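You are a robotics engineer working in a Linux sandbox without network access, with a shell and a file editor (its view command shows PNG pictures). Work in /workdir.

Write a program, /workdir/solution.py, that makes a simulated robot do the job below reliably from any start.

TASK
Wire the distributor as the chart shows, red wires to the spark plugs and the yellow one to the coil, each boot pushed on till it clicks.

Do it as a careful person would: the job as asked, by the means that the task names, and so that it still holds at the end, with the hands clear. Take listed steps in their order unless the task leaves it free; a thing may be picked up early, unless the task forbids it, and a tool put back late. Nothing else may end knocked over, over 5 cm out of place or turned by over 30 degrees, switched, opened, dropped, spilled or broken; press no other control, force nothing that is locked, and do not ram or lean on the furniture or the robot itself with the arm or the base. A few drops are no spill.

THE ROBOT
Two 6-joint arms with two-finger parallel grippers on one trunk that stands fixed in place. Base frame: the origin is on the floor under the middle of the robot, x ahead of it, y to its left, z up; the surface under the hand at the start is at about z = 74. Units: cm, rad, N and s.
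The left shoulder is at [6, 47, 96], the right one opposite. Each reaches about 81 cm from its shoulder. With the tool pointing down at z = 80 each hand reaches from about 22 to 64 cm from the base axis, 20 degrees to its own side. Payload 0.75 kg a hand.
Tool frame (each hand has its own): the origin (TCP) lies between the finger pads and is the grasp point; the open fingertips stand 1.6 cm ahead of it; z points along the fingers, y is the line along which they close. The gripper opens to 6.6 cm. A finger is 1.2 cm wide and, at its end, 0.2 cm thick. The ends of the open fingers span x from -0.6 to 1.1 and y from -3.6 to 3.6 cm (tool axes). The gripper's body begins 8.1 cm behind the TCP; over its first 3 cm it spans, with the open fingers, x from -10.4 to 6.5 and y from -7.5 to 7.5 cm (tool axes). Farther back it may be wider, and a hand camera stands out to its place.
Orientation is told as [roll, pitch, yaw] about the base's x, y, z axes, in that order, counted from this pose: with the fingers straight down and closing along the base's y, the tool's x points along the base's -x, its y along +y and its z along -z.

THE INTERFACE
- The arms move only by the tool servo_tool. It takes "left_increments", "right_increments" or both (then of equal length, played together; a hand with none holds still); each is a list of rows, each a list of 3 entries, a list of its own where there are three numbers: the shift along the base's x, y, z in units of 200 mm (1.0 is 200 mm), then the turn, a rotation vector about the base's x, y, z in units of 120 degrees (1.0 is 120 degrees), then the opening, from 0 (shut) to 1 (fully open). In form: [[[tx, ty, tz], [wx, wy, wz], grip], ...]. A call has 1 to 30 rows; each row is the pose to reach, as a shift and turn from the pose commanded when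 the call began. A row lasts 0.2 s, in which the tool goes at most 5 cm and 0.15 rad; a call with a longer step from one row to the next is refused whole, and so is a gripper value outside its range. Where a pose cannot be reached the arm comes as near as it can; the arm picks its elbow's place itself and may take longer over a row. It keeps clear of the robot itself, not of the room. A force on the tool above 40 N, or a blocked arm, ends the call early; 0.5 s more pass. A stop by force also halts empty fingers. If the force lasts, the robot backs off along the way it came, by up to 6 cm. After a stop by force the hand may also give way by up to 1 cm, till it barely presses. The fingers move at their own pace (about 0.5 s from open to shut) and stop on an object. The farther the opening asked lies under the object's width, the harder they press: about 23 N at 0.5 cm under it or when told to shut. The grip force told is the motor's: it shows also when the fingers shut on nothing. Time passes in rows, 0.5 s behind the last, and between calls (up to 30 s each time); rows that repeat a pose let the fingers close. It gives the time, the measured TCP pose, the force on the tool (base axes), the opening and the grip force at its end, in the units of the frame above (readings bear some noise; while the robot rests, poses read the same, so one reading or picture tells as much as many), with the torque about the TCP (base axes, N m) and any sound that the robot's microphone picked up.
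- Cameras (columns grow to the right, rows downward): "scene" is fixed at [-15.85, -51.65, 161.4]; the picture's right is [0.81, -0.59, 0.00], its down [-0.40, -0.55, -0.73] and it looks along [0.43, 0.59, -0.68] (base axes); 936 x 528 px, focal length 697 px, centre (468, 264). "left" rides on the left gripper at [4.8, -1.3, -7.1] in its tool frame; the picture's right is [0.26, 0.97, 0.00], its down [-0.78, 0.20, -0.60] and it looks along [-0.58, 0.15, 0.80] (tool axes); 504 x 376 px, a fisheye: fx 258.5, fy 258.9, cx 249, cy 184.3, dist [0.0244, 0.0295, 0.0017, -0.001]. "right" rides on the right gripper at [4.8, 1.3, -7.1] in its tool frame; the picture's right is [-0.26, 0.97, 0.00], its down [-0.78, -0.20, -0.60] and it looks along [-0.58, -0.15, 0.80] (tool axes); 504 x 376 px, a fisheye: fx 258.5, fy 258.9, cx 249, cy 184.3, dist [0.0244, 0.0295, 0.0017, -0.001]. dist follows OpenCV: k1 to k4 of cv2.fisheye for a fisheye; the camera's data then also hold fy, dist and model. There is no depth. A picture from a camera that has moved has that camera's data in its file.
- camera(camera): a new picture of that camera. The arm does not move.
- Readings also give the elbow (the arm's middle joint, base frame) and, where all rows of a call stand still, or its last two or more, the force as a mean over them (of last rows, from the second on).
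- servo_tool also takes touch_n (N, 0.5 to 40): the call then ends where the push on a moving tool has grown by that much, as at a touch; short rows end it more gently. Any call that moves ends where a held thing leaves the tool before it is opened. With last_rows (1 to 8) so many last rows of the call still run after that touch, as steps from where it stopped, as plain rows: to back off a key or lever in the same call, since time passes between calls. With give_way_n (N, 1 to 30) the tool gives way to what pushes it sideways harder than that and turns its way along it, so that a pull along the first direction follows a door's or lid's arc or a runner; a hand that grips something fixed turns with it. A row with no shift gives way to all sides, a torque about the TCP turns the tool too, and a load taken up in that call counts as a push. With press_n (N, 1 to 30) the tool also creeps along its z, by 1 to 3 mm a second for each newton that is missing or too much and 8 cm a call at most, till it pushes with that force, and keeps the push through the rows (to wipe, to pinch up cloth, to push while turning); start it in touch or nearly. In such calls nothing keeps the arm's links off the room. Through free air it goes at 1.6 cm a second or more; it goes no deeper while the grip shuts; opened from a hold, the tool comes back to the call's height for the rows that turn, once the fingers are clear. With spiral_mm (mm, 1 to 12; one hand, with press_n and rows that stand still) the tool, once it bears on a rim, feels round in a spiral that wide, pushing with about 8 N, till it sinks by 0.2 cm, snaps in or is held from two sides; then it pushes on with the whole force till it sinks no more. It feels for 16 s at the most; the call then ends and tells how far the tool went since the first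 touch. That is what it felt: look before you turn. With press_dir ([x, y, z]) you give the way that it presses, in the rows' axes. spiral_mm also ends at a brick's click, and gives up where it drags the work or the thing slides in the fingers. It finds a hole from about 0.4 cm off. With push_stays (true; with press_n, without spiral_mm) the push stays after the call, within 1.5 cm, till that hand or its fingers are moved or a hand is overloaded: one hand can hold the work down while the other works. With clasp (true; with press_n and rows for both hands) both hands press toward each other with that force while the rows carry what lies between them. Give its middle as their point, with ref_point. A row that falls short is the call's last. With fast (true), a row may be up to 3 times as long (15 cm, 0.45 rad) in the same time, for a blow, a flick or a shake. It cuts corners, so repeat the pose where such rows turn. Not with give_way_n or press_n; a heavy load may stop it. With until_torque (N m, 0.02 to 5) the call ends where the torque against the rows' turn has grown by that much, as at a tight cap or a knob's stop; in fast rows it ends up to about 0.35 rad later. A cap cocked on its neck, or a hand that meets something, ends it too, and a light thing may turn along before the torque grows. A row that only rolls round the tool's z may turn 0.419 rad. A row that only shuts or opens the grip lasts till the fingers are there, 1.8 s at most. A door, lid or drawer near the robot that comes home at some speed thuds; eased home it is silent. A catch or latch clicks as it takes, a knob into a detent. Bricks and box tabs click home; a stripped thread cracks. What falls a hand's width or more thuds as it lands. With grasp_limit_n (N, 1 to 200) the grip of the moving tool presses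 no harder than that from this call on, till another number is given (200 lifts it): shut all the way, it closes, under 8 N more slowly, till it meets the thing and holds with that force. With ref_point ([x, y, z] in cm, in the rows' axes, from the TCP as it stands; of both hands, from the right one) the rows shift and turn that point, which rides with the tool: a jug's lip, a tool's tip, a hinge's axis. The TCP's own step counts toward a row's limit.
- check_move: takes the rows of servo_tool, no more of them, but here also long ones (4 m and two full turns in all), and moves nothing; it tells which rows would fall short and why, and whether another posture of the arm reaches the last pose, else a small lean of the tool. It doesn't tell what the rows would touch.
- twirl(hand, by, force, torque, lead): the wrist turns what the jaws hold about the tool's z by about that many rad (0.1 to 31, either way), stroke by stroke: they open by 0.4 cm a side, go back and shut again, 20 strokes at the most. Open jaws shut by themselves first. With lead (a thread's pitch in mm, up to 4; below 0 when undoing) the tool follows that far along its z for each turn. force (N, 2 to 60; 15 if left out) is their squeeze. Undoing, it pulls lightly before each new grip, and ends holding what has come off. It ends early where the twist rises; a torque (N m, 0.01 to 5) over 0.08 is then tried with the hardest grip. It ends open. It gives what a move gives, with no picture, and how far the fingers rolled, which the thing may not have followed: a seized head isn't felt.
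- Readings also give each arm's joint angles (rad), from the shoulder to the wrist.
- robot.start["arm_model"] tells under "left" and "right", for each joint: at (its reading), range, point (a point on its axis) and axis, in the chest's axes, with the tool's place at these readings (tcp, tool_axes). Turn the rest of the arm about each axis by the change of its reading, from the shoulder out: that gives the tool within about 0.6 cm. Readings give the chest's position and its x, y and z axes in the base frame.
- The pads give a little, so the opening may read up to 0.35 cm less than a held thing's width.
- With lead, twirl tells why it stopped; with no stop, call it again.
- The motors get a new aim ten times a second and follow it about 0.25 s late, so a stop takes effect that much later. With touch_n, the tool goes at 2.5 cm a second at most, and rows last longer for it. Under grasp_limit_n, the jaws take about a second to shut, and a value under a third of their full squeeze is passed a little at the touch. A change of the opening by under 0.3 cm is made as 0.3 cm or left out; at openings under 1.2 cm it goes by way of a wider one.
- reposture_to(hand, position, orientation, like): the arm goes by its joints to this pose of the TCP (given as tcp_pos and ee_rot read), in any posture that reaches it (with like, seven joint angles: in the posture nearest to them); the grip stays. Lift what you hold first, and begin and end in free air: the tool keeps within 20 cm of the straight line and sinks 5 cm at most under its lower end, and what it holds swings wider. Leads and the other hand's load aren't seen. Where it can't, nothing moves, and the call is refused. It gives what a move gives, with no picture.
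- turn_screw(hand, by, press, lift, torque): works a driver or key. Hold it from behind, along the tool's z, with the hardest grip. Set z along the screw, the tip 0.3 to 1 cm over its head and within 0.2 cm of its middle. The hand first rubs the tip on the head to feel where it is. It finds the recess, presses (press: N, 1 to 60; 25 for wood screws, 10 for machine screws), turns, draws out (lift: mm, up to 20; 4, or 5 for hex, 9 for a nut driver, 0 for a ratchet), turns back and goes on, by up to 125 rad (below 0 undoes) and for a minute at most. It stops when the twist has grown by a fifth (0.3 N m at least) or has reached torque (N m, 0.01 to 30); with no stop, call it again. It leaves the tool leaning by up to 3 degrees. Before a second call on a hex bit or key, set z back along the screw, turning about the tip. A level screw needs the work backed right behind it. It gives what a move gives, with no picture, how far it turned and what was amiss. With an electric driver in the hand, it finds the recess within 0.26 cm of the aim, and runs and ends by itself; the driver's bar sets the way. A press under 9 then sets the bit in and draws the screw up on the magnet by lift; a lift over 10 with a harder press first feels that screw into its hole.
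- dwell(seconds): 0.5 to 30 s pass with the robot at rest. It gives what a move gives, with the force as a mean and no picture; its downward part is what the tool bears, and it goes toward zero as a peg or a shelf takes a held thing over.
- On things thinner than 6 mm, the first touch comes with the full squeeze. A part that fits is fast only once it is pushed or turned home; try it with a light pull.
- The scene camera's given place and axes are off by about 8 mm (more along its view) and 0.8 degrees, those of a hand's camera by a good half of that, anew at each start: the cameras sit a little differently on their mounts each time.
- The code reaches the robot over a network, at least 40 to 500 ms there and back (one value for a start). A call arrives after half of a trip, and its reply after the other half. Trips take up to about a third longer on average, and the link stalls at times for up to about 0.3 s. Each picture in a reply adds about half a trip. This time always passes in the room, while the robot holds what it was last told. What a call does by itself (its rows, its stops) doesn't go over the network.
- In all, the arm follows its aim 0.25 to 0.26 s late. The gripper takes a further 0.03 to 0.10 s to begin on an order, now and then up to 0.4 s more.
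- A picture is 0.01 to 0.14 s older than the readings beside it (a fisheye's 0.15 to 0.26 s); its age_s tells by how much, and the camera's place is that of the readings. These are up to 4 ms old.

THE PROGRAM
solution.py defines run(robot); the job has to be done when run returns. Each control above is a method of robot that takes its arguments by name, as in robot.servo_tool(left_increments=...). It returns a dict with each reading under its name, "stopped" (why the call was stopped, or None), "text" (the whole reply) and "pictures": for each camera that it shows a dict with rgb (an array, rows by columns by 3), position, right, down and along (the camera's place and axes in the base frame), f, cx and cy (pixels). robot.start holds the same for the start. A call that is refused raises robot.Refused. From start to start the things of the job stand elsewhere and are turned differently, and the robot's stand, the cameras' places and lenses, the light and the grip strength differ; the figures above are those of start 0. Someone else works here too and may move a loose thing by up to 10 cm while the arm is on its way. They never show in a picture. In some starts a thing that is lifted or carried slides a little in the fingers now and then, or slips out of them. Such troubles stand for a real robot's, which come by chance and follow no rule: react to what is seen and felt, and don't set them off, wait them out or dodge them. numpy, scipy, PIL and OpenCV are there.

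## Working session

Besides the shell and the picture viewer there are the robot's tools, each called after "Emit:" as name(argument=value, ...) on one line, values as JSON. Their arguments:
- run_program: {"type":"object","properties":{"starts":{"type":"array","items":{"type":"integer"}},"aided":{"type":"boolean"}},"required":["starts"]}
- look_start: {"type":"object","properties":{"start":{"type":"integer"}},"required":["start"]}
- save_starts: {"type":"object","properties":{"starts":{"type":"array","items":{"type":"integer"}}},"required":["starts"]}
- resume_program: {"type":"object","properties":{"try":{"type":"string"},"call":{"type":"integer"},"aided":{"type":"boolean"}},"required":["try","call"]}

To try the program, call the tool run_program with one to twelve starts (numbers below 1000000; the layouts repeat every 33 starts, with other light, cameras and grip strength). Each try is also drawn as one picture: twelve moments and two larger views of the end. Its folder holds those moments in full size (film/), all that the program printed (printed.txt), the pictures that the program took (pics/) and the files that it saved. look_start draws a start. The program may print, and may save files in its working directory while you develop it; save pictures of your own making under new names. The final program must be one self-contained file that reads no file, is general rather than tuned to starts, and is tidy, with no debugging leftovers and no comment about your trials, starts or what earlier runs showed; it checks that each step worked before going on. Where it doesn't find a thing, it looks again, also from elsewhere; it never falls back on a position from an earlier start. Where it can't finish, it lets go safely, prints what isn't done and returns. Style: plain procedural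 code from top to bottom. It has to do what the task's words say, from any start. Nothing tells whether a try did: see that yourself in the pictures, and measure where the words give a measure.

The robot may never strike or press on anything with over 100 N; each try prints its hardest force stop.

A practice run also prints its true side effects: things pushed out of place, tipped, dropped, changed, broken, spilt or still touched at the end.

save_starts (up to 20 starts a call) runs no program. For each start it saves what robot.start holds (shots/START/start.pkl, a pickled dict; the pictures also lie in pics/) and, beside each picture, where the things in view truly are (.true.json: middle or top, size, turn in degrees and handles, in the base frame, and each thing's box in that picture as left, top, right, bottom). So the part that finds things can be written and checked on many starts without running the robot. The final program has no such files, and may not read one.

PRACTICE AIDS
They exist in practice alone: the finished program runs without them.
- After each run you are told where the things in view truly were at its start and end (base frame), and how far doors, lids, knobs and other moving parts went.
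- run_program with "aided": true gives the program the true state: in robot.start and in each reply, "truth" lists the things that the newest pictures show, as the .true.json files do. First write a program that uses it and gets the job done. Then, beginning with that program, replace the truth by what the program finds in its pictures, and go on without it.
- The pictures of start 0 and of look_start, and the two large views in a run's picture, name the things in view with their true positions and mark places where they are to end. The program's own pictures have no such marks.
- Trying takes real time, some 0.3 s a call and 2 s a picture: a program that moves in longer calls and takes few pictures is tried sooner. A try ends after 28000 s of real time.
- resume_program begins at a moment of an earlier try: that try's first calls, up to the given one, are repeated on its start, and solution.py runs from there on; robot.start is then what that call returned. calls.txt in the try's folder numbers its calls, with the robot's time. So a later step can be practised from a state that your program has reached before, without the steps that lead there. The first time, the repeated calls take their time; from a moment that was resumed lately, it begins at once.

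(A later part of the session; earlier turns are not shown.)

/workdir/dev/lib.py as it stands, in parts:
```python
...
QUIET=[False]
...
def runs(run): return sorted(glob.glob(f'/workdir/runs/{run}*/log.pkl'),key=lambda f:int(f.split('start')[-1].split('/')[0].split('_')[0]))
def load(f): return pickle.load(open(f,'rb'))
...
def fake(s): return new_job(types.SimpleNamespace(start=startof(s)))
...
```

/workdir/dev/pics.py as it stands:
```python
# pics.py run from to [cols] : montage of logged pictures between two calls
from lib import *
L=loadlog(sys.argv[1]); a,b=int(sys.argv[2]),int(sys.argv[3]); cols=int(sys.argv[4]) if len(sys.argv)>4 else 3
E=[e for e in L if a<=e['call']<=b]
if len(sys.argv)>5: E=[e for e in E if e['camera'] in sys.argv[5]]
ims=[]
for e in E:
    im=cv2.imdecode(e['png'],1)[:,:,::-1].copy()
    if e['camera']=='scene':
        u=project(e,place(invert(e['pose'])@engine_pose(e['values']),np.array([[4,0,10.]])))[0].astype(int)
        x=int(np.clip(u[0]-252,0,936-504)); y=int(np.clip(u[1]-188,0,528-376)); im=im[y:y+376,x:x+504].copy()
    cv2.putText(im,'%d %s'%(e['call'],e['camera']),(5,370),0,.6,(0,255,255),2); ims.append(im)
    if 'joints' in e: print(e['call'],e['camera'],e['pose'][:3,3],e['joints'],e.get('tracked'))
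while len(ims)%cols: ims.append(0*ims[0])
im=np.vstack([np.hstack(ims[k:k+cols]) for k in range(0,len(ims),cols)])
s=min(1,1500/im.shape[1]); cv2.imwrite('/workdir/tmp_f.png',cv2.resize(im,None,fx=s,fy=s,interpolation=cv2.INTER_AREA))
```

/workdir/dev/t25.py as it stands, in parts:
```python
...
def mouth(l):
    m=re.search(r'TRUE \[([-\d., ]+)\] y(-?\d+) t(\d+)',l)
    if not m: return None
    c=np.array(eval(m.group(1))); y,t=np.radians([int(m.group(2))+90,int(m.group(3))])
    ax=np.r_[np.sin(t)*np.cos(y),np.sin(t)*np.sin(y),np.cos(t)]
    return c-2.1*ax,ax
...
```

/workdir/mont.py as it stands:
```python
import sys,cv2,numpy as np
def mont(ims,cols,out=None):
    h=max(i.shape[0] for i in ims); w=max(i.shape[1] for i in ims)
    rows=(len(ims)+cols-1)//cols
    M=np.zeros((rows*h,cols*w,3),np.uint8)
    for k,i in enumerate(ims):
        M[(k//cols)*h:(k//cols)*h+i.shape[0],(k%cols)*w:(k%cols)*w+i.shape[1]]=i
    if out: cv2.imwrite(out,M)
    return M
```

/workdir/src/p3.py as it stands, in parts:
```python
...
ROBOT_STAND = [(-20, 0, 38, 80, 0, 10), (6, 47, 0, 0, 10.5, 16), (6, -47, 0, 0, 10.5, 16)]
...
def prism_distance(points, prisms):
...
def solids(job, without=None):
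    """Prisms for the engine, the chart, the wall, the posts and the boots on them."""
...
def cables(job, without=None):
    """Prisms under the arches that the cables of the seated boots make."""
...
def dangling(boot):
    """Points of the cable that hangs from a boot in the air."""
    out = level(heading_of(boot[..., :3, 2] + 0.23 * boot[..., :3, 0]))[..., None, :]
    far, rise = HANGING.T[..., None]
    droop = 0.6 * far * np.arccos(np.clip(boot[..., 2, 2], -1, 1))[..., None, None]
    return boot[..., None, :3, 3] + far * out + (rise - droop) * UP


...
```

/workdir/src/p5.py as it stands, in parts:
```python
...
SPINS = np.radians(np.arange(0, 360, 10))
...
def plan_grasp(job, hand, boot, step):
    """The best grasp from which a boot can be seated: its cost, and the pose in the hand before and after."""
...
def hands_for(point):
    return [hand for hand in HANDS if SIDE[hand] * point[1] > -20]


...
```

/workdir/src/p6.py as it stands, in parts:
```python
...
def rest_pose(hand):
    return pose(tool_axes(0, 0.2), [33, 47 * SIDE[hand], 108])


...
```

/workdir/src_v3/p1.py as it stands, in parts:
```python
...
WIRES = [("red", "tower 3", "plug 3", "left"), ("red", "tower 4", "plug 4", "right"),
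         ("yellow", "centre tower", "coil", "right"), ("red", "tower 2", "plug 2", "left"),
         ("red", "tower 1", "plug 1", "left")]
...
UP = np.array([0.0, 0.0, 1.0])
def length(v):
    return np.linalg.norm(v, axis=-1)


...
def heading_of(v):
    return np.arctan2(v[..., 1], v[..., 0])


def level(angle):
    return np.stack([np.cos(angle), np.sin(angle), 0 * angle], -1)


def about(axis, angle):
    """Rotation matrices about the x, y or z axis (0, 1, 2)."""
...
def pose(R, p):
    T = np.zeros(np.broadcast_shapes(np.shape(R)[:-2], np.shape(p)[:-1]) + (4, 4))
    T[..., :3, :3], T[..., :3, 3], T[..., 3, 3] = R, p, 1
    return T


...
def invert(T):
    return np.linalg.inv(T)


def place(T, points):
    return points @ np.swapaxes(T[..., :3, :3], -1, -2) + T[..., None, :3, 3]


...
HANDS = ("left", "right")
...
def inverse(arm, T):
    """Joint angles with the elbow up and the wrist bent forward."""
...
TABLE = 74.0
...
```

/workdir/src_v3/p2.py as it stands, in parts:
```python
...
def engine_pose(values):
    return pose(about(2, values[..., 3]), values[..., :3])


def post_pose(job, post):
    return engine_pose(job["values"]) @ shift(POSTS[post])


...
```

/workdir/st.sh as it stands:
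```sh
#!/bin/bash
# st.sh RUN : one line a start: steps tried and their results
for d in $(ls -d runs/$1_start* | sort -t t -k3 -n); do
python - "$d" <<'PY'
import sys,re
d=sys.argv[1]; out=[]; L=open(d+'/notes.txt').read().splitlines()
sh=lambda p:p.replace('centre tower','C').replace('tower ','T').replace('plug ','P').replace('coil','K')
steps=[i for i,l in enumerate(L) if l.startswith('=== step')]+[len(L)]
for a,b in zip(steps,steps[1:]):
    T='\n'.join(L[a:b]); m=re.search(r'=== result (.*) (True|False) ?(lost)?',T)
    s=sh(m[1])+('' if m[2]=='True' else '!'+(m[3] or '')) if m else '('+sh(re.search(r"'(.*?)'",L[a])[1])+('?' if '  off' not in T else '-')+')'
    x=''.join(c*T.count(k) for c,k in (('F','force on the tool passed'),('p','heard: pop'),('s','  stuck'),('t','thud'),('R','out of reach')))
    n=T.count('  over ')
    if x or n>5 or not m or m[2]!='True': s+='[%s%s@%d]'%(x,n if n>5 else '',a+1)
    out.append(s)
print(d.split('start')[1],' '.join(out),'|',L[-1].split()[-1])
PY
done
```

```bash
cd /workdir && ./st.sh 020 | sort -n
```

```text
1 T3 P3 (T4-)[@336] T4 P4 C K T2 P2 T1 P1 | 360
2 T3 P3 T4 (P4-)[@446] P4 K C (T2-)[@786] (T2-)[@828] (T2-)[FF@853] (T2-)[@928] T2 P2 T1 P1 | 431
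3 P3 T3 T4 (P4-)[FF@414] (P4?)[@496] (P4-)[R@558] (P4?)[@622] (P4?)[@682] K C T2 P2 T1 P1 | 439
5 T3 P3 (T4-)[@323] T4 P4 K C T2 P2 P1 T1 | 374
7 P3 T3 T4 P4 K C T2 (P2-)[@803] (P2-)[FF@844] (P2-)[@872] (P2-)[@924] (P2-)[@951] (P2-)[@977] (P2-)[FF@1047] (P2-)[FFp@1139] (T3-)[@1174] (T3-)[@1195] (T3-)[@1222] (T3-)[@1270] T3![p@1304] (T3-)[@1387] (T3-)[@1438] T3 (T4?)[@1526] (T4?)[@1579] (T4?)[@1635] (T4?)[@1691] (P2-)[@1747] (P2-)[@1800] (P2-)[@1908] T1 P1 | 759
9 P3[s6@119] T3 (T4-)[@404] T4 P4 K C T2 P2 T1 P1 | 385
11 T3 P3 T4 P4 K C T2 P2 T1 (P1-)[@1009] (P1-)[@1029] (P1?)[@1061] (P1?)[@1121] (P1-)[FF@1173] (P1?)[@1223] | 420
13 T3 P3 T4[6@349] (P4?)[@466] (P4?)[@517] (P4?)[@570] (P4?)[@623] C K (T2-)[@923] (T2-)[@950] T2 P2 T1 P1 | 444
15 T3 P3 T4![sss10@351] T4[7@548] P4 C[6@809] K T2 P2 T1 P1 | 473
17 T3 P3 P4 T4 K C T2 P2 T1 P1 | 345
18 T3 P3 T4 (P4-)[@430] (P4-)[@493] (P4-)[@530] P4 K C P2 (T2-)[@1033] T2[pss22@1072] (T3-)[@1348] (T3-)[FF@1393] (T3-)[@1426] (T3-)[@1459] (T3-)[@1500] (T3-)[@1545] (T3?)[@1594] (T3?)[@1648] (T1?)[@1735] (T1?)[@1787] (T1?)[@1838] (T1-)[@1892] (T1?)[@1951] | 635
23 T3 P3 T4 P4 K C T2 P2 T1![@909] (T1-)[@979] (T1-)[@1025] T1 P1 | 423
```

```bash
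cd /workdir && cat > n.sh <<'EOF'
#!/bin/bash
# n.sh run from to [more excluded]
sed -n "$2,$3p" runs/$1/notes.txt | grep -Ev "miss|track|cmd.*None $|trace|route|  off |doubt [0-9][0-9][0-9]|plan.*cost [0-9][0-9][0-9]|  still|TEXT.*snap${4:+|$4}" | sed 's/  */ /g; s/\[ /[/g; s/ \]/]/g; s/[a-z]* joints allow[^|]*|//; s/stops so far[^|]*|//; s/ (the readings.*//; s/bow \[[^]]*\]//; s/ aside 0.0//; s/ skew 0//; s/array//g' | uniq | cut -c1-${W:-170}
EOF
chmod +x n.sh; ./n.sh 020_start3 330 496 "push"; echo; ./n.sh 020_start13 349 517 "push|held|over"
```

```text
 option [29.97 -8.31 75.52 0.95 -0.07 0.29] doubt 2.3 fit 0.98  TRUE [29.3, -7.8, 74.9] y-89 t90
 plan right [29.97 -8.31 75.52 0.95 -0.07 0.29] cost 17.1 slant 47 depth 1.0 skew -27 roll 290 gap 0.11
 plan right [29.97 -8.31 75.52 0.95 -0.07 0.29] cost 25.3 slant 47 depth 1.0 skew -27 roll 290 gap 0.11
 option [60.55 -7.28 73.59 -1. -0. -0.05] doubt 2.2 fit 0.99  TRUE [59.1, -7.1, 74.9] y-89 t90
 plan right [60.55 -7.28 73.59 -1. -0. -0.05] cost 42.9 slant 47 depth 1.0 skew 27 roll 70 gap 0.05
 plan right [60.55 -7.28 73.59 -1. -0. -0.05] cost 34.8 slant 47 depth 1.0 skew 27 roll 70 gap 0.05
 option [29.79 -3.79 69.45 0.83 -0.38 0.4] doubt 1.8 fit 0.81  TRUE [29.3, -7.8, 74.9] y-89 t90
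 plan right [29.79 -3.79 69.45 0.83 -0.38 0.4] cost 19.5 slant 55 depth 1.0 skew -14 roll 290 gap 0.10
 plan right [29.79 -3.79 69.45 0.83 -0.38 0.4] cost 29.1 slant 47 depth 1.0 skew -14 roll 290 gap 0.08
 plan right [29.97 -8.31 75.52 0.95 -0.07 0.29] cost 17.1 slant 47 depth 1.0 skew -27 roll 290 gap 0.11
 again [29.91 -8.15 75.11 0.99 0.01 0.07] surprise 2.1 fit 0.96 lying 0.6 TRUE [29.3, -7.8, 74.9] y-89 t90
 plan right [29.91 -8.15 75.11 0.99 0.01 0.07] cost 16.8 slant 47 depth 1.0 skew -27 roll 290 gap 0.11
 again [29.87 -8.12 75.1 1. 0.02 0.06] surprise 0.1 fit 0.96 lying 0.8 TRUE [29.3, -7.8, 74.9] y-89 t90
 held mouth [1.45 0.04 2.17] axis [-0.72 0.03 -0.69] fit 0.97 w 1.66 world [29.36 -8.28 74.92 0.91 -0.42 0.02] TRUE [28.8, -8.0, 74.9] y-113 t90
 seat tower 4 spin 310 cost 11.1 [1.31 0.84 0.95 -0.77 0.98 1.29] cable 9.6
 held mouth [1.46 0.06 2.17] axis [-0.72 0.02 -0.69] fit 0.96 w 1.66 world [35.04 11.89 90.86 0.01 -0.01 1.] TRUE [34.2, 12.3, 90.8] y-52 t2
 over [0.07 -0.1 3.97] lean [0. -0.01]
 held mouth [1.47 0.06 2.13] axis [-0.73 0.02 -0.68] fit 0.84 w 1.66 world [34.84 11.98 89.33 0.01 0.01 1.] TRUE [34.0, 12.4, 89.2] y-52 t1
 over [-0.13 -0.01 2.45] lean [0.01 0.]
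 held mouth [1.48 0.07 2.11] axis [-0.73 0.02 -0.68] fit 0.96 w 1.66 world [34.97 12.02 87.99 0. 0.01 1.] TRUE [34.2, 12.5, 87.9] y-52 t2
 over [-0.01 0.02 1.12] lean [0. 0.]
 cmd right 1 t 284.9 F [0.1, -4.1, 14.2] w 1.65 None snap
 held mouth [1.48 0.07 2.09] axis [-0.73 0.02 -0.68] fit 0.96 w 1.65 world [34.98 12.01 87.04 -0.01 0.01 1.] TRUE [34.2, 12.4, 86.9] y-51 t3
=== result tower 4 True 
=== step ['plug 4'] call 126
 option [57.3 2.26 81.01 -0.42 0.06 0.91] doubt 0.2 fit 0.98  TRUE [56.7, 2.8, 81.1] y-175 t30
 plan right [57.3 2.26 81.01 -0.42 0.06 0.91] cost 31.3 slant 55 depth 1.0 roll 70 gap 0.40
 plan right [57.3 2.26 81.01 -0.42 0.06 0.91] cost 31.5 slant 55 depth 1.0 roll 70 gap 0.39
 again [57.34 2.03 81.24 -0.43 0.05 0.9] surprise 0.2 fit 0.91 lying 612.3 TRUE [56.7, 2.8, 81.1] y-175 t30
 plan right [57.34 2.03 81.24 -0.43 0.05 0.9] cost 18.4 slant 63 depth 1.0 roll 80 gap 0.10
 again [57.37 2.06 81.17 -0.44 0.14 0.87] surprise 1.0 fit 0.94 lying 713.2 TRUE [56.7, 2.8, 81.1] y-175 t30
 moved? [] TRUE [56.9, 3.5, 81.0] y-172 t30
 moved? [(([58.04, 3.3 , 80.65, -0.46, 0.16, 0.87]), 71), (([57.22, 2.99, 81.66, -0.47, 0.13, 0.88]), 45)] TRUE [56.9, 3.5, 81.0] y-172 t30
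 moved? [] TRUE [56.9, 3.5, 81.0] y-172 t30
 moved? [(([57.96, 3.27, 80.72, -0.45, 0.16, 0.87]), 64), (([57.23, 3.06, 81.67, -0.47, 0.14, 0.88]), 49)] TRUE [56.9, 3.5, 81.0] y-172 t30
 moved? [] TRUE [56.9, 3.5, 81.0] y-172 t30
 TEXT 161   stopped in row 3 (right hand): the force on the tool passed its limit at 40 N
 cmd right 10 t 373.5 F [-12.8, -9.2, 4.4] w 2.71 stopped in row 3 (right hand): the force on the tool passed its limit at 40 N
=== step ['plug 4'] call 161

=== step ['tower 4', 'plug 4'] call 96
 option [63.79 -21.09 74.44 -0.97 0.1 0.22] doubt 4.7 fit 0.74  TRUE [63.2, -21.9, 74.9] y-102 t90
 plan right [63.79 -21.09 74.44 -0.97 0.1 0.22] cost 72.8 slant 63 depth 1.0 skew 27 roll 90 gap -0.41
 plan right [63.79 -21.09 74.44 -0.97 0.1 0.22] cost 60.4 slant 63 depth 1.0 skew 27 roll 90 gap -0.41
 option [33.23 22.4 75.05 0.95 -0. 0.33] doubt 2.2 fit 0.96  TRUE [33.5, 22.0, 74.9] y-98 t90
 plan left [33.23 22.4 75.05 0.95 -0. 0.33] cost 32.4 slant 55 depth 1.0 skew 14 roll 70 gap 0.13
 option [62.86 30.28 73.86 -0.98 0.2 -0.02] doubt 3.0 fit 0.99  TRUE [62.5, 29.7, 74.9] y-102 t90
 plan left [62.86 30.28 73.86 -0.98 0.2 -0.02] cost 63.9 slant 47 depth 1.0 skew 14 roll 290 gap -0.44
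 option [32.86 36.28 74.77 0.94 -0.07 0.33] doubt 3.6 fit 0.98  TRUE [33.4, 35.9, 74.9] y-102 t90
 plan left [32.86 36.28 74.77 0.94 -0.07 0.33] cost 30.5 slant 47 depth 1.0 roll 70 gap 0.10
 option [33.07 21.17 73.45 0.86 0.25 0.43] doubt 2.1 fit 1.00  TRUE [33.5, 22.0, 74.9] y-98 t90
 plan left [33.07 21.17 73.45 0.86 0.25 0.43] cost 35.2 slant 55 depth 1.0 skew 14 roll 70 gap 0.09
 plan left [32.86 36.28 74.77 0.94 -0.07 0.33] cost 30.5 slant 47 depth 1.0 roll 70 gap 0.10
 again [32.98 36.33 75.08 0.96 -0.19 0.05] surprise 2.9 fit 0.96 lying 0.5 TRUE [33.4, 35.9, 74.9] y-102 t90
 plan left [32.98 36.33 75.08 0.96 -0.19 0.05] cost 30.3 slant 47 depth 1.0 roll 70 gap 0.10
 again [33.01 36.34 75.08 0.97 -0.21 0.06] surprise 0.2 fit 0.93 lying 0.7 TRUE [33.4, 35.9, 74.9] y-102 t90
 seat tower 4 spin 90 cost 27.7 [-1.23 0.95 0.75 0.77 1.48 -1.68] cable 25.0
 cmd left 1 t 287.2 F [0.1, -6.2, 21.7] w 1.66 None snap
=== result tower 4 True 
=== step ['plug 4'] call 140
 option [37.58 21.47 79.93 0.04 -0.43 0.9] doubt 0.0 fit 0.98  TRUE [37.9, 21.4, 80.5] y74 t29
=== check 0 {'plug 3': 1.0, 'tower 3': 1.0, 'tower 4': 1.0}
=== step ['plug 4'] call 160
```

```bash
cd /workdir/dev && python pics.py 020_start3 108 150 4 >/dev/null
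```

```text
(no output)
```

View /workdir/tmp_f.png

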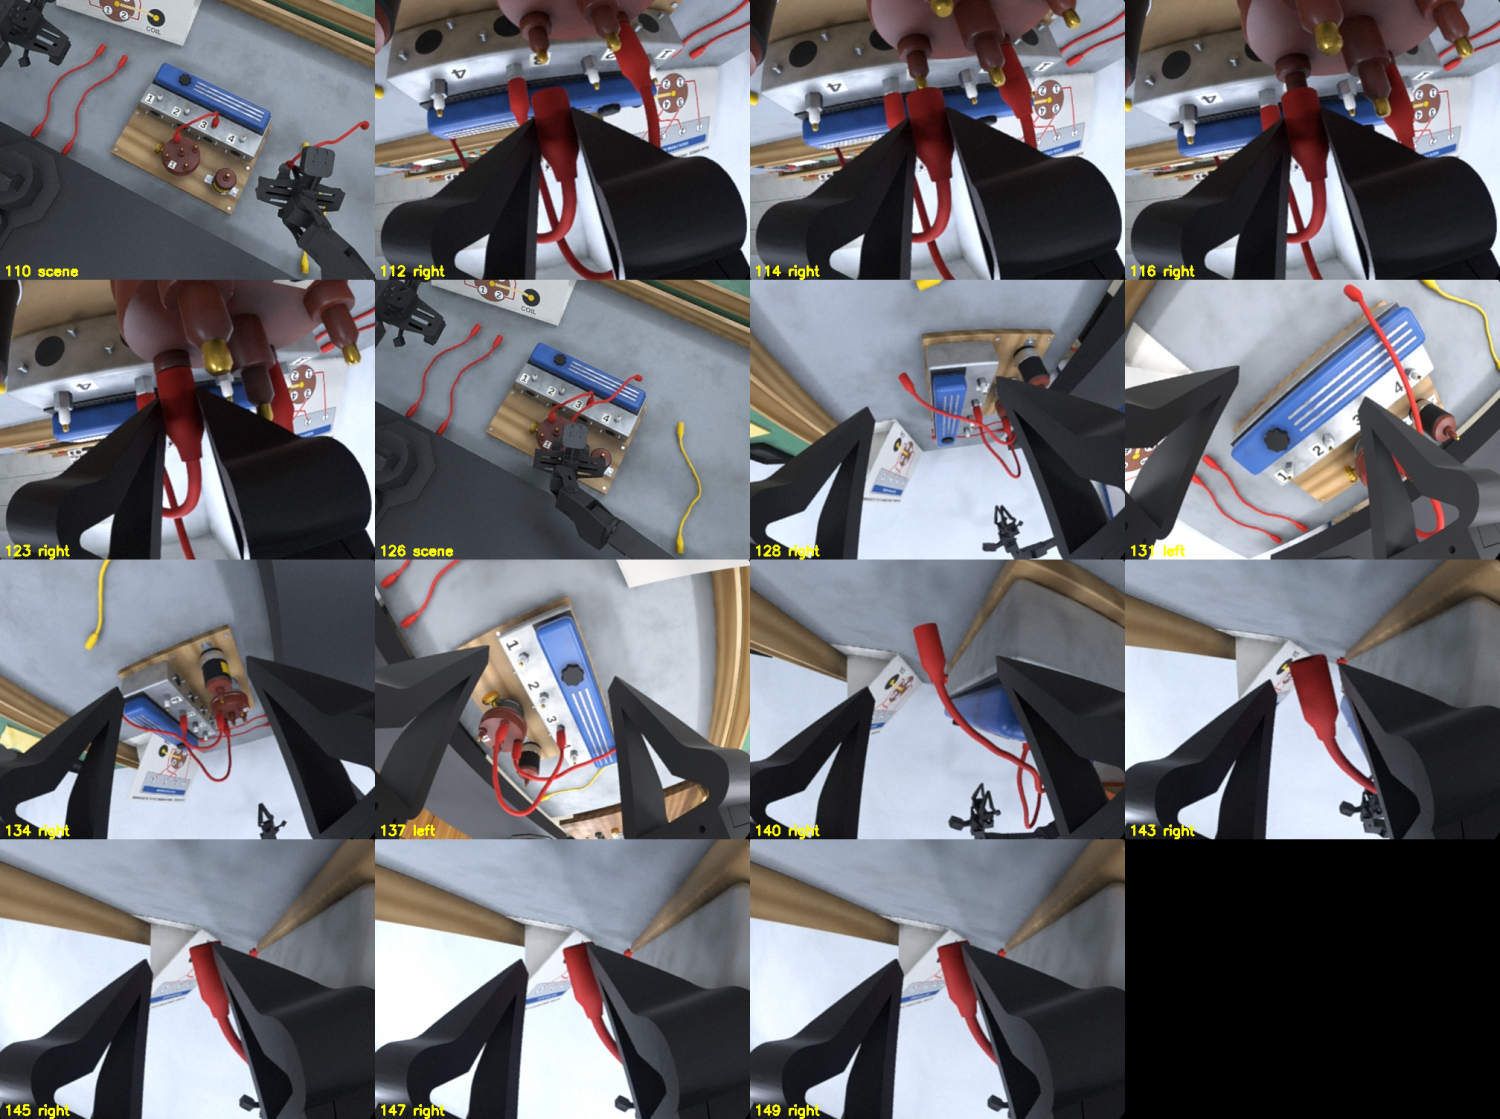

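```bash
cd /workdir/dev && cat > t30.py <<'EOF'
from lib import *
import re
for run in sys.argv[1:]:
  for f in runs(run):
    d=os.path.dirname(f); N=open(d+'/notes.txt').read().split('=== step')[1:]; L=load(f)
    for k,T in enumerate(N):
        m=re.search(r'=== result (.*) True',T)
        if not m or ',' not in T.splitlines()[0]: continue
        post=m[1]; plan=re.findall(r'plan (\w+) .*cost (\S+) slant (\d+) depth (\S+) skew (\S+) aside (\S+) roll (\d+)',T.split('  seat')[0])[-1]
        spin=int(re.findall(r'seat .* spin (\d+)',T)[-1]); tn=re.findall(r'held mouth.*TRUE (\[.*\]) y(\S+) t(\S+)',T)
        if not tn: continue
        p=np.array(eval(tn[-1][0])); call=int(re.search(r'call (\d+)',N[k+1])[1])
        hang=None
        for e in L:
            if call<=e['call']<=call+6 and e['truth']:
                T_=e['truth']['things'] if isinstance(e['truth'],dict) else e['truth']
                B=[t for t in T_ if 'boot' in t['name'] and t['centre'][2]>76.5 and abs(t['tilt'])>12 and length(np.array(t['centre'])-p)<30]
                if B: hang=np.array(B[0]['centre'])-p
        if hang is None: continue
        h=np.degrees(heading_of(hang))
        print('%-12s %-12s %-5s skew %3s roll %3s yaw0 %4s spin %4d hang %4.0f diff %4.0f r %.0f z %.0f'%(d[-11:],post,plan[0],plan[4],plan[6],tn[0][1],(spin+180)%360-180,h,(h-spin+180)%360-180,length(hang[:2]),hang[2]))
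EOF
python t30.py 019 020 | sort -k2,3 -k5,5n | cut -c4-
```

```text
0_start1  centre tower right skew   0 roll 290 yaw0  -73 spin  -90 hang  -90 diff    0 r 24 z -7
_start12  centre tower right skew   0 roll 290 yaw0   86 spin  -80 hang  -41 diff   39 r 24 z -1
_start32  centre tower right skew   0 roll 290 yaw0  -86 spin  -90 hang  -71 diff   19 r 24 z -8
_start13  centre tower right skew   0 roll 290 yaw0  -66 spin  -90 hang   95 diff -175 r 21 z -8
_start15  centre tower right skew   0 roll 290 yaw0  -76 spin  -90 hang  -90 diff    0 r 24 z -7
9_start0  coil         right skew   0 roll  70 yaw0  -70 spin   90 hang  103 diff   13 r 24 z -7
9_start2  coil         right skew   0 roll  70 yaw0 -105 spin  100 hang   82 diff  -18 r 17 z -2
0_start2  coil         right skew   0 roll  70 yaw0 -105 spin  100 hang  115 diff   15 r 24 z -7
0_start3  coil         right skew   0 roll  70 yaw0  -69 spin   90 hang    2 diff  -88 r 26 z -7
0_start5  coil         right skew   0 roll  70 yaw0  -71 spin   90 hang   94 diff    4 r 24 z -7
0_start7  coil         right skew   0 roll  70 yaw0  -85 spin   90 hang  102 diff   12 r 24 z -7
0_start9  coil         right skew   0 roll  70 yaw0  -77 spin  100 hang  106 diff    6 r 24 z -7
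_start11  coil         right skew   0 roll  70 yaw0  -75 spin  100 hang  111 diff   11 r 24 z -7
_start17  coil         right skew   0 roll  70 yaw0 -104 spin  100 hang  127 diff   27 r 23 z -7
_start18  coil         right skew   0 roll  70 yaw0  -96 spin   90 hang   95 diff    5 r 24 z -7
_start23  coil         right skew   0 roll  70 yaw0  127 spin   90 hang   99 diff    9 r 24 z -7
0_start5  plug 1       left  skew -14 roll 290 yaw0 -109 spin -140 hang -142 diff   -2 r 24 z -6
_start18  plug 2       left  skew -27 roll 290 yaw0 -116 spin -140 hang -118 diff   22 r 16 z 11
9_start0  plug 3       left  skew   0 roll  70 yaw0  -84 spin  130 hang  134 diff    4 r 24 z -7
0_start3  plug 3       left  skew   0 roll  70 yaw0  -96 spin  120 hang  127 diff    7 r 24 z -6
0_start7  plug 3       left  skew   0 roll  70 yaw0  -84 spin  130 hang  106 diff  -24 r 24 z -7
0_start9  plug 3       left  skew  14 roll 290 yaw0  -85 spin -160 hang -147 diff   13 r 24 z -6
_start32  plug 4       right skew  14 roll  70 yaw0  -80 spin  150 hang  138 diff  -12 r 25 z -5
_start17  plug 4       right skew  14 roll  70 yaw0  -74 spin  160 hang  170 diff   10 r 23 z -6
9_start0  tower 1      left  skew   0 roll  70 yaw0  -84 spin   70 hang   70 diff    0 r 24 z -7
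9_start2  tower 1      left  skew   0 roll  70 yaw0  -85 spin   70 hang   80 diff   10 r 24 z -6
0_start1  tower 1      right skew  27 roll  70 yaw0  -49 spin   70 hang   70 diff   -0 r 24 z -7
0_start2  tower 1      right skew -27 roll 290 yaw0 -109 spin  -50 hang  -16 diff   34 r 19 z 16
0_start3  tower 1      left  skew   0 roll  70 yaw0  -94 spin   70 hang   64 diff   -6 r 24 z -7
0_start7  tower 1      left  skew   0 roll  70 yaw0  -89 spin   70 hang  -27 diff  -97 r 15 z -1
0_start9  tower 1      left  skew   0 roll  70 yaw0  -92 spin   70 hang   79 diff    9 r 24 z -6
_start12  tower 1      left  skew   0 roll  70 yaw0  -84 spin   70 hang   68 diff   -2 r 19 z -7
_start32  tower 1      left  skew   0 roll  70 yaw0 -111 spin   70 hang   73 diff    3 r 24 z -7
_start11  tower 1      left  skew   0 roll  70 yaw0  -87 spin   70 hang  -53 diff -123 r 16 z 10
_start13  tower 1      left  skew  14 roll  70 yaw0  -85 spin   70 hang   77 diff    7 r 24 z -6
_start15  tower 1      right skew -14 roll 290 yaw0  -83 spin  -80 hang   93 diff  173 r 17 z 3
_start17  tower 1      left  skew   0 roll  70 yaw0 -105 spin   70 hang   69 diff   -1 r 24 z -6
_start23  tower 1      right skew  14 roll  70 yaw0  -83 spin   70 hang   52 diff  -18 r 22 z -10
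9_start0  tower 2      left  skew   0 roll  70 yaw0  -86 spin   80 hang   95 diff   15 r 24 z -7
0_start1  tower 2      left  skew  14 roll  70 yaw0  -86 spin   80 hang   60 diff  -20 r 24 z -7
0_start2  tower 2      left  skew   0 roll  70 yaw0  -86 spin   90 hang   94 diff    4 r 24 z -6
0_start3  tower 2      left  skew   0 roll  70 yaw0  -91 spin   80 hang   75 diff   -5 r 24 z -7
0_start5  tower 2      right skew  14 roll  70 yaw0  -69 spin   80 hang   81 diff    1 r 24 z -8
0_start7  tower 2      left  skew  14 roll  70 yaw0  -73 spin   90 hang  -48 diff -138 r 18 z 4
0_start9  tower 2      left  skew -27 roll  70 yaw0 -126 spin   90 hang  114 diff   24 r 24 z -6
_start12  tower 2      left  skew   0 roll  70 yaw0  -91 spin   90 hang   80 diff  -10 r 24 z -7
_start32  tower 2      left  skew   0 roll  70 yaw0  -93 spin   90 hang   91 diff    1 r 24 z -6
_start11  tower 2      left  skew   0 roll  70 yaw0  -95 spin   90 hang   90 diff    0 r 24 z -6
_start13  tower 2      right skew -27 roll 290 yaw0 -103 spin  -80 hang   89 diff  169 r 24 z -7
_start15  tower 2      left  skew   0 roll  70 yaw0  -64 spin   90 hang   90 diff   -0 r 24 z -7
_start17  tower 2      left  skew   0 roll  70 yaw0  -88 spin   90 hang   88 diff   -2 r 24 z -7
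_start23  tower 2      left  skew   0 roll  70 yaw0  -81 spin   80 hang   79 diff   -1 r 24 z -6
9_start2  tower 3      left  skew   0 roll  70 yaw0  -78 spin  -90 hang  -71 diff   19 r 24 z -7
0_start1  tower 3      left  skew   0 roll  70 yaw0  -93 spin  -80 hang  -67 diff   13 r 24 z -7
0_start2  tower 3      left  skew   0 roll  70 yaw0  -77 spin  -90 hang  -82 diff    8 r 24 z -7
0_start5  tower 3      left  skew   0 roll  70 yaw0  -97 spin  -90 hang  -80 diff   10 r 24 z -7
_start12  tower 3      left  skew   0 roll  70 yaw0  -95 spin  -80 hang  -64 diff   16 r 24 z -7
_start32  tower 3      left  skew -14 roll 290 yaw0  -91 spin -100 hang -102 diff   -2 r 25 z -5
_start11  tower 3      left  skew   0 roll  70 yaw0  -95 spin  -90 hang  -77 diff   13 r 24 z -6
_start13  tower 3      left  skew   0 roll 290 yaw0  -90 spin -100 hang  -96 diff    4 r 24 z -7
_start15  tower 3      left  skew   0 roll 290 yaw0  -96 spin -130 hang -136 diff   -6 r 24 z -6
_start17  tower 3      left  skew   0 roll  70 yaw0  -91 spin  -90 hang  -66 diff   24 r 24 z -7
_start18  tower 3      left  skew   0 roll  70 yaw0  -90 spin  -90 hang  -84 diff    6 r 24 z -7
_start23  tower 3      left  skew   0 roll  70 yaw0  -91 spin  -90 hang  -71 diff   19 r 24 z -7
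9_start0  tower 4      right skew   0 roll 290 yaw0  -73 spin  -50 hang  -60 diff  -10 r 24 z -7
9_start2  tower 4      left  skew   0 roll  70 yaw0  -88 spin  -80 hang   93 diff  173 r 6 z 0
0_start1  tower 4      left  skew  27 roll 290 yaw0  -75 spin  -50 hang  -76 diff  -26 r 24 z -6
0_start2  tower 4      left  skew  27 roll 290 yaw0  -63 spin  -60 hang  -76 diff  -16 r 24 z -7
0_start3  tower 4      right skew -27 roll 290 yaw0 -113 spin  -50 hang  -23 diff   27 r 24 z -6
0_start5  tower 4      left  skew   0 roll 290 yaw0  -85 spin  -50 hang  -79 diff  -29 r 24 z -6
0_start7  tower 4      right skew -14 roll 290 yaw0 -103 spin  -50 hang  -63 diff  -13 r 24 z -7
0_start9  tower 4      right skew -14 roll 290 yaw0 -119 spin  -50 hang  -46 diff    4 r 24 z -6
_start12  tower 4      right skew -27 roll 290 yaw0 -120 spin  -50 hang  -64 diff  -14 r 24 z -7
_start11  tower 4      right skew -27 roll 290 yaw0 -116 spin  -50 hang  -59 diff   -9 r 24 z -7
_start13  tower 4      left  skew   0 roll  70 yaw0 -102 spin   90 hang   93 diff    3 r 24 z -6
_start15  tower 4      left  skew -27 roll 290 yaw0 -116 spin  -60 hang  -44 diff   16 r 25 z -6
_start18  tower 4      left  skew -27 roll 290 yaw0 -124 spin  -50 hang  -21 diff   29 r 24 z -6
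_start23  tower 4      left  skew   0 roll 290 yaw0  -92 spin  -50 hang  -65 diff  -15 r 24 z -7
```

```bash
cd /workdir/dev && python pics.py 020_start13 97 104 3 >/dev/null
```

```text
(no output)
```

View /workdir/tmp_f.png

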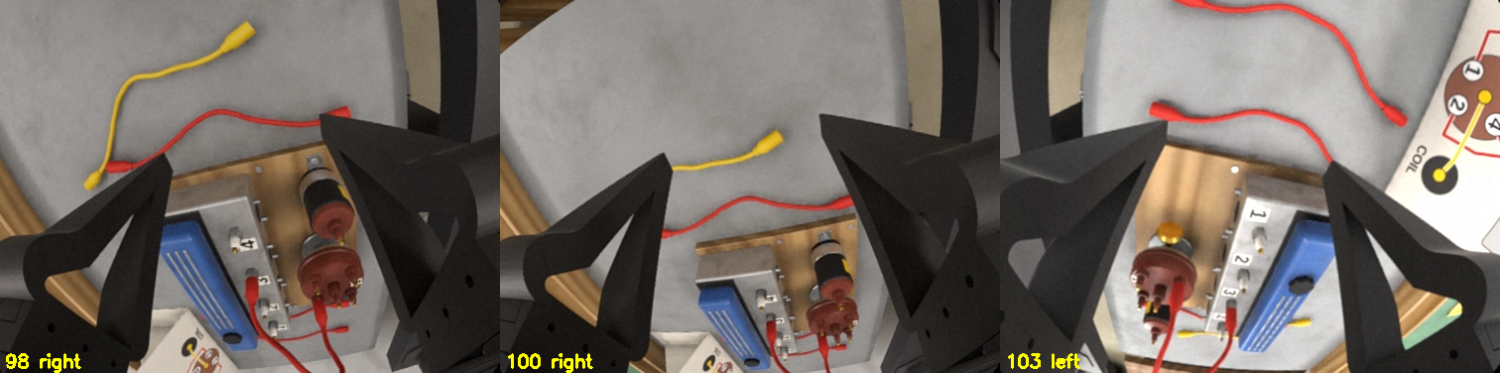

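```bash
cd /workdir/dev && cat t21.py | head -40; cat > t31.py <<'EOF'
from lib import *
QUIET[0]=True
def raw(job,step):
    post,other,out=step['post'],step['other'],[]
    for spin in SPINS[::2]:
        cable = dangling(post_pose(job, post) @ pose(about(2, spin), 0 * UP))
        local = place(invert(engine_pose(job["values"])), cable)
        gaps = np.minimum(prism_distance(local, solids(job, post) + cables(job)), prism_distance(cable - TABLE * UP, ROBOT_STAND))
        snag=3 * np.maximum([1, 2, 2, 2, 4] - gaps, 0).sum()
        boot = {"state": np.r_[cable[-1]-0.6*UP, 0.87 * UP - 0.5 * level(spin)], "lies": False, "bow": -UP}
        supposed = dict(job, seated={**job["seated"], post: spin}, failed=[])
        second = dict(step, post=other, other=post)
        c,h=min((plan_grasp(supposed, hand, boot, second)[0],hand) for hand in hands_for(cable[-1]))
        out.append('%2d+%2d%s'%(min(snag,99),min(c,99),h[0]))
    return ' '.join(out)
print(' '*9,' '.join('%6d'%a for a in range(0,360,20)))
for ex,ey in eval(sys.argv[1]):
    job=fake(0); job['values'][:4]=ex,ey,74,0; job['failed']=[]
    for h in HANDS: job[h]['joints']=inverse(job[h],rest_pose(h))
    print(ex,ey)
    for c,t,e,s in WIRES:
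        for post,other in ((t,e),(e,t)):
            print('%-9s'%post[:9],raw(job,{'colour':c,'post':post,'other':other}))
        job['seated'].update({t:0,e:0})
EOF
python t31.py "[(31.5,15),(41.5,0)]"; python - <<'EOF'
import pickle,numpy as np
L=pickle.load(open('/workdir/dev/lay.pkl','rb')); print(type(L), len(L)); print(L[0] if not isinstance(L,dict) else list(L.items())[0])
EOF
```

```text
from lib import *
L=pickle.load(open('lay.pkl','rb'))
QUIET[0]=True
blank={'pose':pose(np.diag([1,-1,-1.]),[0,0,200]),'f':10,'cx':5,'cy':5,'red':np.zeros((10,10),np.float32),'yellow':np.zeros((10,10),np.float32)}
base=fake(0)
def first(job,s,ws,wi):
    B=L[s][1]; e=L[s][0]; cs=[]
    job['seated']={p:0. for _,t,n,_ in WIRES[:wi] for p in (t,n)}
    steps=next_steps(job,WIRES[wi])
    for w in ws:
      a,b=np.r_[B[2*w][1],74.9],np.r_[B[2*w+1][1],74.9]; ax=unit(b-a)
      left=a[1]>e[1]; bow=np.cross(UP,ax)*(1 if left or (w==4 and s in(12,23)) else -1)-.32*UP; hand='left' if left else 'right'
      for nm,c,d in (('n',a,ax),('f',b,-ax)):
        for step in steps:
          boot={'state':np.r_[c,d],'doubt':np.eye(6)*.01,'bow':bow,'view':blank,'colour':step['colour'],'lies':True}
          cost,bef,aft=plan_grasp(job,hand,boot,step)
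          k=(seat_costs(job,hand,aft,step)[0]+step['hang']).argmin()
          cs.append((cost,nm+step['post'][0].upper(),np.degrees(wrap(SPINS[k])),step['hang'][k]))
    return min(cs)
for s in eval(sys.argv[1]):
    t=time.time()
    job=dict(base,failed=[]); e=L[s][0]; job['values']=0*DOUBT; job['values'][:4]=e[0],e[1],74,e[2]
    print('%2d (%2.0f,%2.0f)'%(s,e[0],e[1]),' | '.join('%2.0f %s%4.0f h%.0f'%first(job,s,ws,wi) for wi,ws in enumerate(([1,2],[3],[4],[1],[0]))),'%.0fs'%(time.time()-t),flush=True)
               0     20     40     60     80    100    120    140    160    180    200    220    240    260    280    300    320    340
31.5 15
tower 3   13+99l  9+99l 15+ 8l  0+ 3l  0+ 7l  0+ 8l  0+21l 16+99l 22+99l 22+99l 22+99r 16+99l  0+ 6r  1+ 3r  0+ 2r 13+ 3r 20+99r  8+99l
plug 3     0+99l 32+99l 17+99l 14+95l 10+ 3l  4+ 2l  1+ 1l  1+ 1l  8+ 2l  7+99l  2+22r  6+ 2l  0+ 2l  0+ 8l  0+13r  0+18r  0+25r  0+99l
tower 4   15+99l 14+99l 23+99l 16+52l  1+35l  0+38l  0+99l 16+99l 22+99l 22+99l 22+99r 16+99r  0+ 5r  0+ 2r  0+ 1r  0+ 1r 15+ 1r 10+99r
plug 4     0+99l  0+99l 17+99l 13+99l 26+99l 17+68l 20+ 6l 10+ 7l  2+89r  9+76r  2+ 3r  0+ 3r  0+ 4r  0+ 7r  0+11r  0+15r  0+32r  0+42r
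centre to 15+99l 17+99l 20+99l  2+ 2l  0+30l  0+ 4l  6+ 4l 18+99l 18+99l 18+99l 18+99r 18+99r  6+ 4r  0+ 0r  0+ 0r  7+ 1r 30+99r 21+99l
coil      12+99l 20+99l 32+99l 24+99l  2+ 1l  0+ 2l  7+57l 18+99l 18+99l 18+99l 18+99l 18+99r  7+ 8r  0+11r  0+31r  0+29r  0+29r  0+28r
tower 2   33+99l 33+99l 25+99l 11+ 3l  0+ 2l  0+ 5l 13+99l 22+99l 22+99l 22+99l 22+99l 22+99l 13+99l  0+99l  7+46l  9+99r 22+99r 39+99l
plug 2    36+99l 38+99l 17+99l  0+12l  0+ 6l  0+ 3l  0+ 2l  1+ 2l  2+ 2l  9+72l 17+70l 16+ 5l 26+ 3r 18+ 2r 13+ 3r 13+55r  0+99l  0+99l
tower 1   31+99l 21+99l 10+ 3l  0+ 1l  0+ 2l  0+ 5l 13+99l 22+99l 22+99l 22+99l 22+99l 22+99l 13+99l  0+43l 16+45l 17+99l 31+99l 35+99l
plug 1    46+99l 38+99l 17+99l  0+13l  0+ 7l  0+ 4l  0+ 2l  0+ 2l  2+ 2l  6+37l  2+55l 14+62l 30+99l 25+99l 26+99r 13+99l  3+99l 33+99l
41.5 0
tower 3   13+99l  9+99l 15+17l  0+14l  0+15l  0+16l  0+17l  0+22l  0+14r  2+19r  0+ 8r  0+ 3r  0+ 2r  1+ 2r  0+ 2r 13+ 3r 20+99r  8+99r
plug 3     0+99l 32+99l 17+99l 14+95l 10+ 3l  4+ 2l  1+ 1l  1+ 1l  6+ 1l  0+ 1l  0+ 1l  6+ 5r  0+ 6r  0+ 8r  0+12r  0+17r  0+26r  0+99l
tower 4   15+99r 14+99l 23+99l 16+99r  1+99l  0+99l  0+99l  0+15r  0+11r  2+17r  0+ 7r  0+ 2r  0+ 2r  0+ 2r  0+ 1r  0+ 1r 15+ 1r 10+99r
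plug 4     0+99l  0+99l 17+99l 13+99l 26+99l 17+68l 20+11l 10+ 2r  0+ 3r  2+ 3r  0+ 3r  0+ 3r  0+ 5r  0+ 8r  0+12r  0+17r  0+10r  0+90r
centre to 15+99r 17+99l 20+99l  2+39l  0+36l  0+11l  0+ 7l  0+ 5l  6+ 6l 10+99l  6+19r  0+ 1r  0+ 0r  0+ 0r  0+ 0r  7+ 1r 30+99r 21+99r
coil      12+99r 20+99r 32+99l 24+99l  2+ 1l  0+ 1l  0+ 2l  0+ 3l  7+71l 12+99r  7+10r  0+ 4r  0+ 5r  0+ 7r  0+32r  0+ 7r  0+ 3r  0+ 7r
tower 2   33+99l 33+99l 25+99l 11+ 3l  0+ 1l  0+ 2l  0+ 3l  2+12l 14+99l 18+99l 14+99l  2+99l  0+99r  0+99r  7+99r  9+99r 22+99r 39+99r
plug 2    36+99l 38+99l 17+99l  0+12l  0+ 6l  0+ 4l  0+ 2l  1+ 2l  0+ 2l  3+ 1l 15+ 1l 16+ 1r 26+ 3r 18+ 2r 13+ 2r 13+54r  0+99l  0+99l
tower 1   31+99l 21+99l 10+ 3l  0+ 1l  0+ 1l  0+ 2l  0+ 3l  2+11l 14+99l 18+99l 14+99l  2+67l  0+31l  0+99r 16+99r 17+99r 31+99l 35+99l
plug 1    46+99l 38+99l 17+99l  0+12l  0+ 7l  0+ 4l  0+ 2l  0+ 2l  0+ 2l  0+ 1l  0+ 1l 14+ 1l 30+99r 25+99r 26+99r 13+99r  3+99l 33+99l
<class 'dict'> 33
(0, (array([ 3.04000000e+01,  1.40000000e+01, -1.11022302e-16]), [('r', [25.4, 38.8], -87.0), ('r', [55.1, 40.3], -87.0), ('r', [24.4, 43.7], -85.0), ('r', [54.1, 46.2], -85.0), ('r', [21.3, 49.6], -85.0), ('r', [51.0, 52.2], -85.0), ('r', [33.6, -14.8], -74.0), ('r', [62.3, -6.6], -75.0), ('y', [26.5, -18.5], -76.0), ('y', [55.3, -11.2], -76.0)]))
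```

```bash
cd /workdir && ./n.sh 020_start7 720 872 "push|held|over|option.*doubt" | tail -32; echo; ./n.sh 020_start11 925 1061 "push|held|over" | tail -28
```

```text
 plan left [20.25 45.95 74.82 1. 0.03 0.09] cost 12.1 slant 55 depth 1.0 skew 14 roll 70 gap 0.10
 plan left [20.25 45.95 74.82 1. 0.03 0.09] cost 30.3 slant 55 depth 1.0 skew 14 roll 70 gap 0.10
 plan left [51.09 55.14 75.62 -0.99 -0.06 0.14] cost 31.9 slant 47 depth 1.0 skew -14 roll 290 gap 0.09
 plan left [51.09 55.14 75.62 -0.99 -0.06 0.14] cost 27.9 slant 47 depth 1.0 skew -14 roll 290 gap 0.09
 plan left [50.25 47.26 74.37 -1. -0.05 0.06] cost 33.1 slant 47 depth 1.0 skew 14 roll 290 gap 0.07
 plan left [50.25 47.26 74.37 -1. -0.05 0.06] cost 29.1 slant 55 depth 1.0 skew 27 roll 290 gap 0.09
 plan left [21.37 54.52 73.83 0.99 -0. -0.12] cost 13.7 slant 55 depth 1.0 roll 70 gap 0.06
 plan left [21.37 54.52 73.83 0.99 -0. -0.12] cost 31.9 slant 55 depth 1.0 roll 70 gap 0.06
 plan left [51.27 55.48 75.28 -0.99 -0.01 0.12] cost 32.3 slant 47 depth 1.0 skew -14 roll 290 gap 0.08
 plan left [51.27 55.48 75.28 -0.99 -0.01 0.12] cost 28.3 slant 47 depth 1.0 skew -14 roll 290 gap 0.08
 plan left [20.25 45.95 74.82 1. 0.03 0.09] cost 12.1 slant 55 depth 1.0 skew 14 roll 70 gap 0.10
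 again [20.24 46.03 75. 0.99 0.04 0.1] surprise 0.2 fit 0.96 lying 0.6 TRUE [20.6, 45.8, 74.9] y-88 t90
 plan left [20.24 46.03 75. 0.99 0.04 0.1] cost 12.2 slant 55 depth 1.0 skew 14 roll 70 gap 0.10
 again [20.21 46.02 74.99 0.99 0.03 0.09] surprise 0.0 fit 0.97 lying 0.9 TRUE [20.6, 45.8, 74.9] y-88 t90
 seat tower 2 spin 90 cost 8.0 [-1.4 0.42 1.83 0.92 1.32 -2.21] cable 6.7
 cmd left 1 t 557.1 F [-1.4, 3.2, 12.4] w 1.66 None snap
=== result tower 2 True 
=== step ['plug 2'] call 242
 plan left [40.24 -1.81 90.08 -0.57 0.68 0.46] cost 40.5 slant 63 depth 1.0 roll 310 gap 1.02
 plan left [30.8 4.55 92.95 0.06 0.52 0.85] cost 3.3 slant 40 depth 0.3 roll 270 gap 0.63
 moved? [(([39.9 , 9.75, 98.6 , -0.86, 0.26, 0.26]), 813), (([39.91, 8.43, 99.46, -0.53, 0.14, 0.13]), 655), (([32.46, 8.51, 95.97, -0.11, -0.61, 0.55]), 760), (([32.83, 
=== step ['plug 2'] call 258
 TEXT 259   stopped in row 8 (left hand): the force on the tool passed its limit at 40 N
 cmd left 30 t 625.0 F [-14.8, 10.7, -3.7] w 6.56 stopped in row 8 (left hand): the force on the tool passed its limit at 40 N
 plan left [32.62 -7.15 91.25 0.12 -0.34 0.93] cost 11.7 slant 55 depth 0.3 roll 50 gap 3.66
 plan left [21.73 23.86 90.38 0.67 -0.74 -0.07] cost 11.0 slant 55 depth 1.0 roll 340 gap 0.48
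 moved? [(([30.79, 17.13, 95.47, -0.08, 0.03, -0.5]), 189), (([31.37, 16.97, 95.89, 0.79, -0.4 , 0.53]), 197), (([31.19, 17.05, 95.73, 0.8 , -0.37, 0.53]), 202)] TRUE [31
=== step ['plug 2'] call 267

=== step ['tower 1', 'plug 1'] call 277
 option [55.71 48.45 75.27 -0.99 -0.09 0.11] doubt 3.8 fit 0.97  TRUE [56.5, 48.2, 74.9] y-87 t90
 plan left [55.71 48.45 75.27 -0.99 -0.09 0.11] cost 32.0 slant 55 depth 1.0 skew 27 roll 290 gap 0.10
 plan left [55.71 48.45 75.27 -0.99 -0.09 0.11] cost 12.0 slant 55 depth 1.0 skew 27 roll 290 gap 0.10
 option [25.93 46.29 74.3 1. 0.07 0.01] doubt 3.6 fit 0.98  TRUE [26.8, 46.4, 74.9] y-86 t90
 plan left [25.93 46.29 74.3 1. 0.07 0.01] cost 7.2 slant 63 depth 1.0 roll 70 gap 0.11
 plan left [25.93 46.29 74.3 1. 0.07 0.01] cost 24.0 slant 63 depth 1.0 roll 70 gap 0.11
 option [55.58 48.69 75.58 -0.99 -0.03 0.15] doubt 3.8 fit 0.98  TRUE [56.5, 48.2, 74.9] y-87 t90
 plan left [55.58 48.69 75.58 -0.99 -0.03 0.15] cost 32.0 slant 55 depth 1.0 skew 27 roll 290 gap 0.11
 plan left [55.58 48.69 75.58 -0.99 -0.03 0.15] cost 12.0 slant 55 depth 1.0 skew 27 roll 290 gap 0.11
 plan left [25.93 46.29 74.3 1. 0.07 0.01] cost 7.2 slant 63 depth 1.0 roll 70 gap 0.11
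 again [26.17 46.49 74.96 1. 0.06 0.02] surprise 0.2 fit 0.96 lying 0.1 TRUE [26.8, 46.4, 74.9] y-86 t90
 plan left [26.17 46.49 74.96 1. 0.06 0.02] cost 7.0 slant 63 depth 1.0 roll 70 gap 0.11
 again [26.12 46.45 75.14 0.99 0.05 0.11] surprise 2.2 fit 0.77 lying 1.8 TRUE [26.8, 46.4, 74.9] y-86 t90
 seat tower 1 spin 70 cost 3.8 [-1.32 0.34 2.06 1.41 1.05 -2.28] cable 2.9
 cmd left 1 t 555.5 F [-3.7, 6.2, 15.0] w 1.68 None snap
=== result tower 1 True 
=== step ['plug 1'] call 309
 option [44.28 12.48 99.38 0.65 0.74 -0.2] doubt 12.0 fit 0.75  TRUE [43.3, 0.2, 96.9] y168 t72
 plan left [44.28 12.48 99.38 0.65 0.74 -0.2] cost 1.1 slant 47 depth 0.3 roll 110 gap 1.31
 moved? [(([42.27, 1.67, 97.42, -0.16, 0.48, 0.14]), 229), (([43.29, 0.94, 96.53, 0.02, -0.26, 0.16]), 265)] TRUE [43.3, 0.2, 96.9] y168 t72
=== step ['plug 1'] call 316
 option [32.43 7.09 92.26 0.05 0.65 0.76] doubt 6.0 fit 0.65  TRUE [33.9, 7.4, 86.9] y-74 t0
 plan left [32.43 7.09 92.26 0.05 0.65 0.76] cost 22.2 slant 47 depth 1.0 roll 110 gap -0.12
 moved? [(([35.15, 10.24, 94.8 , -0.23, -0.04, -0.11]), 213), (([34.52, 9.5 , 94.12, -0.44, 0.04, -0.07]), 165), (([35.24, 10.56, 93.17, -0.56, -0.19, 0.51]), 167), (([35
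=== step ['plug 1'] call 329
```

```bash
cd /workdir && grep -n "=== step" runs/020_start7/notes.txt | sed -n 7,9p;  grep -n "=== step" runs/020_start11/notes.txt | sed -n 8,11p; cd dev; python pics.py 020_start7 226 268 4 >/dev/null
```

```text
718:=== step ['tower 2', 'plug 2'] call 211
803:=== step ['plug 2'] call 242
844:=== step ['plug 2'] call 258
830:=== step ['plug 2'] call 248
928:=== step ['tower 1', 'plug 1'] call 277
1009:=== step ['plug 1'] call 309
1029:=== step ['plug 1'] call 316
```

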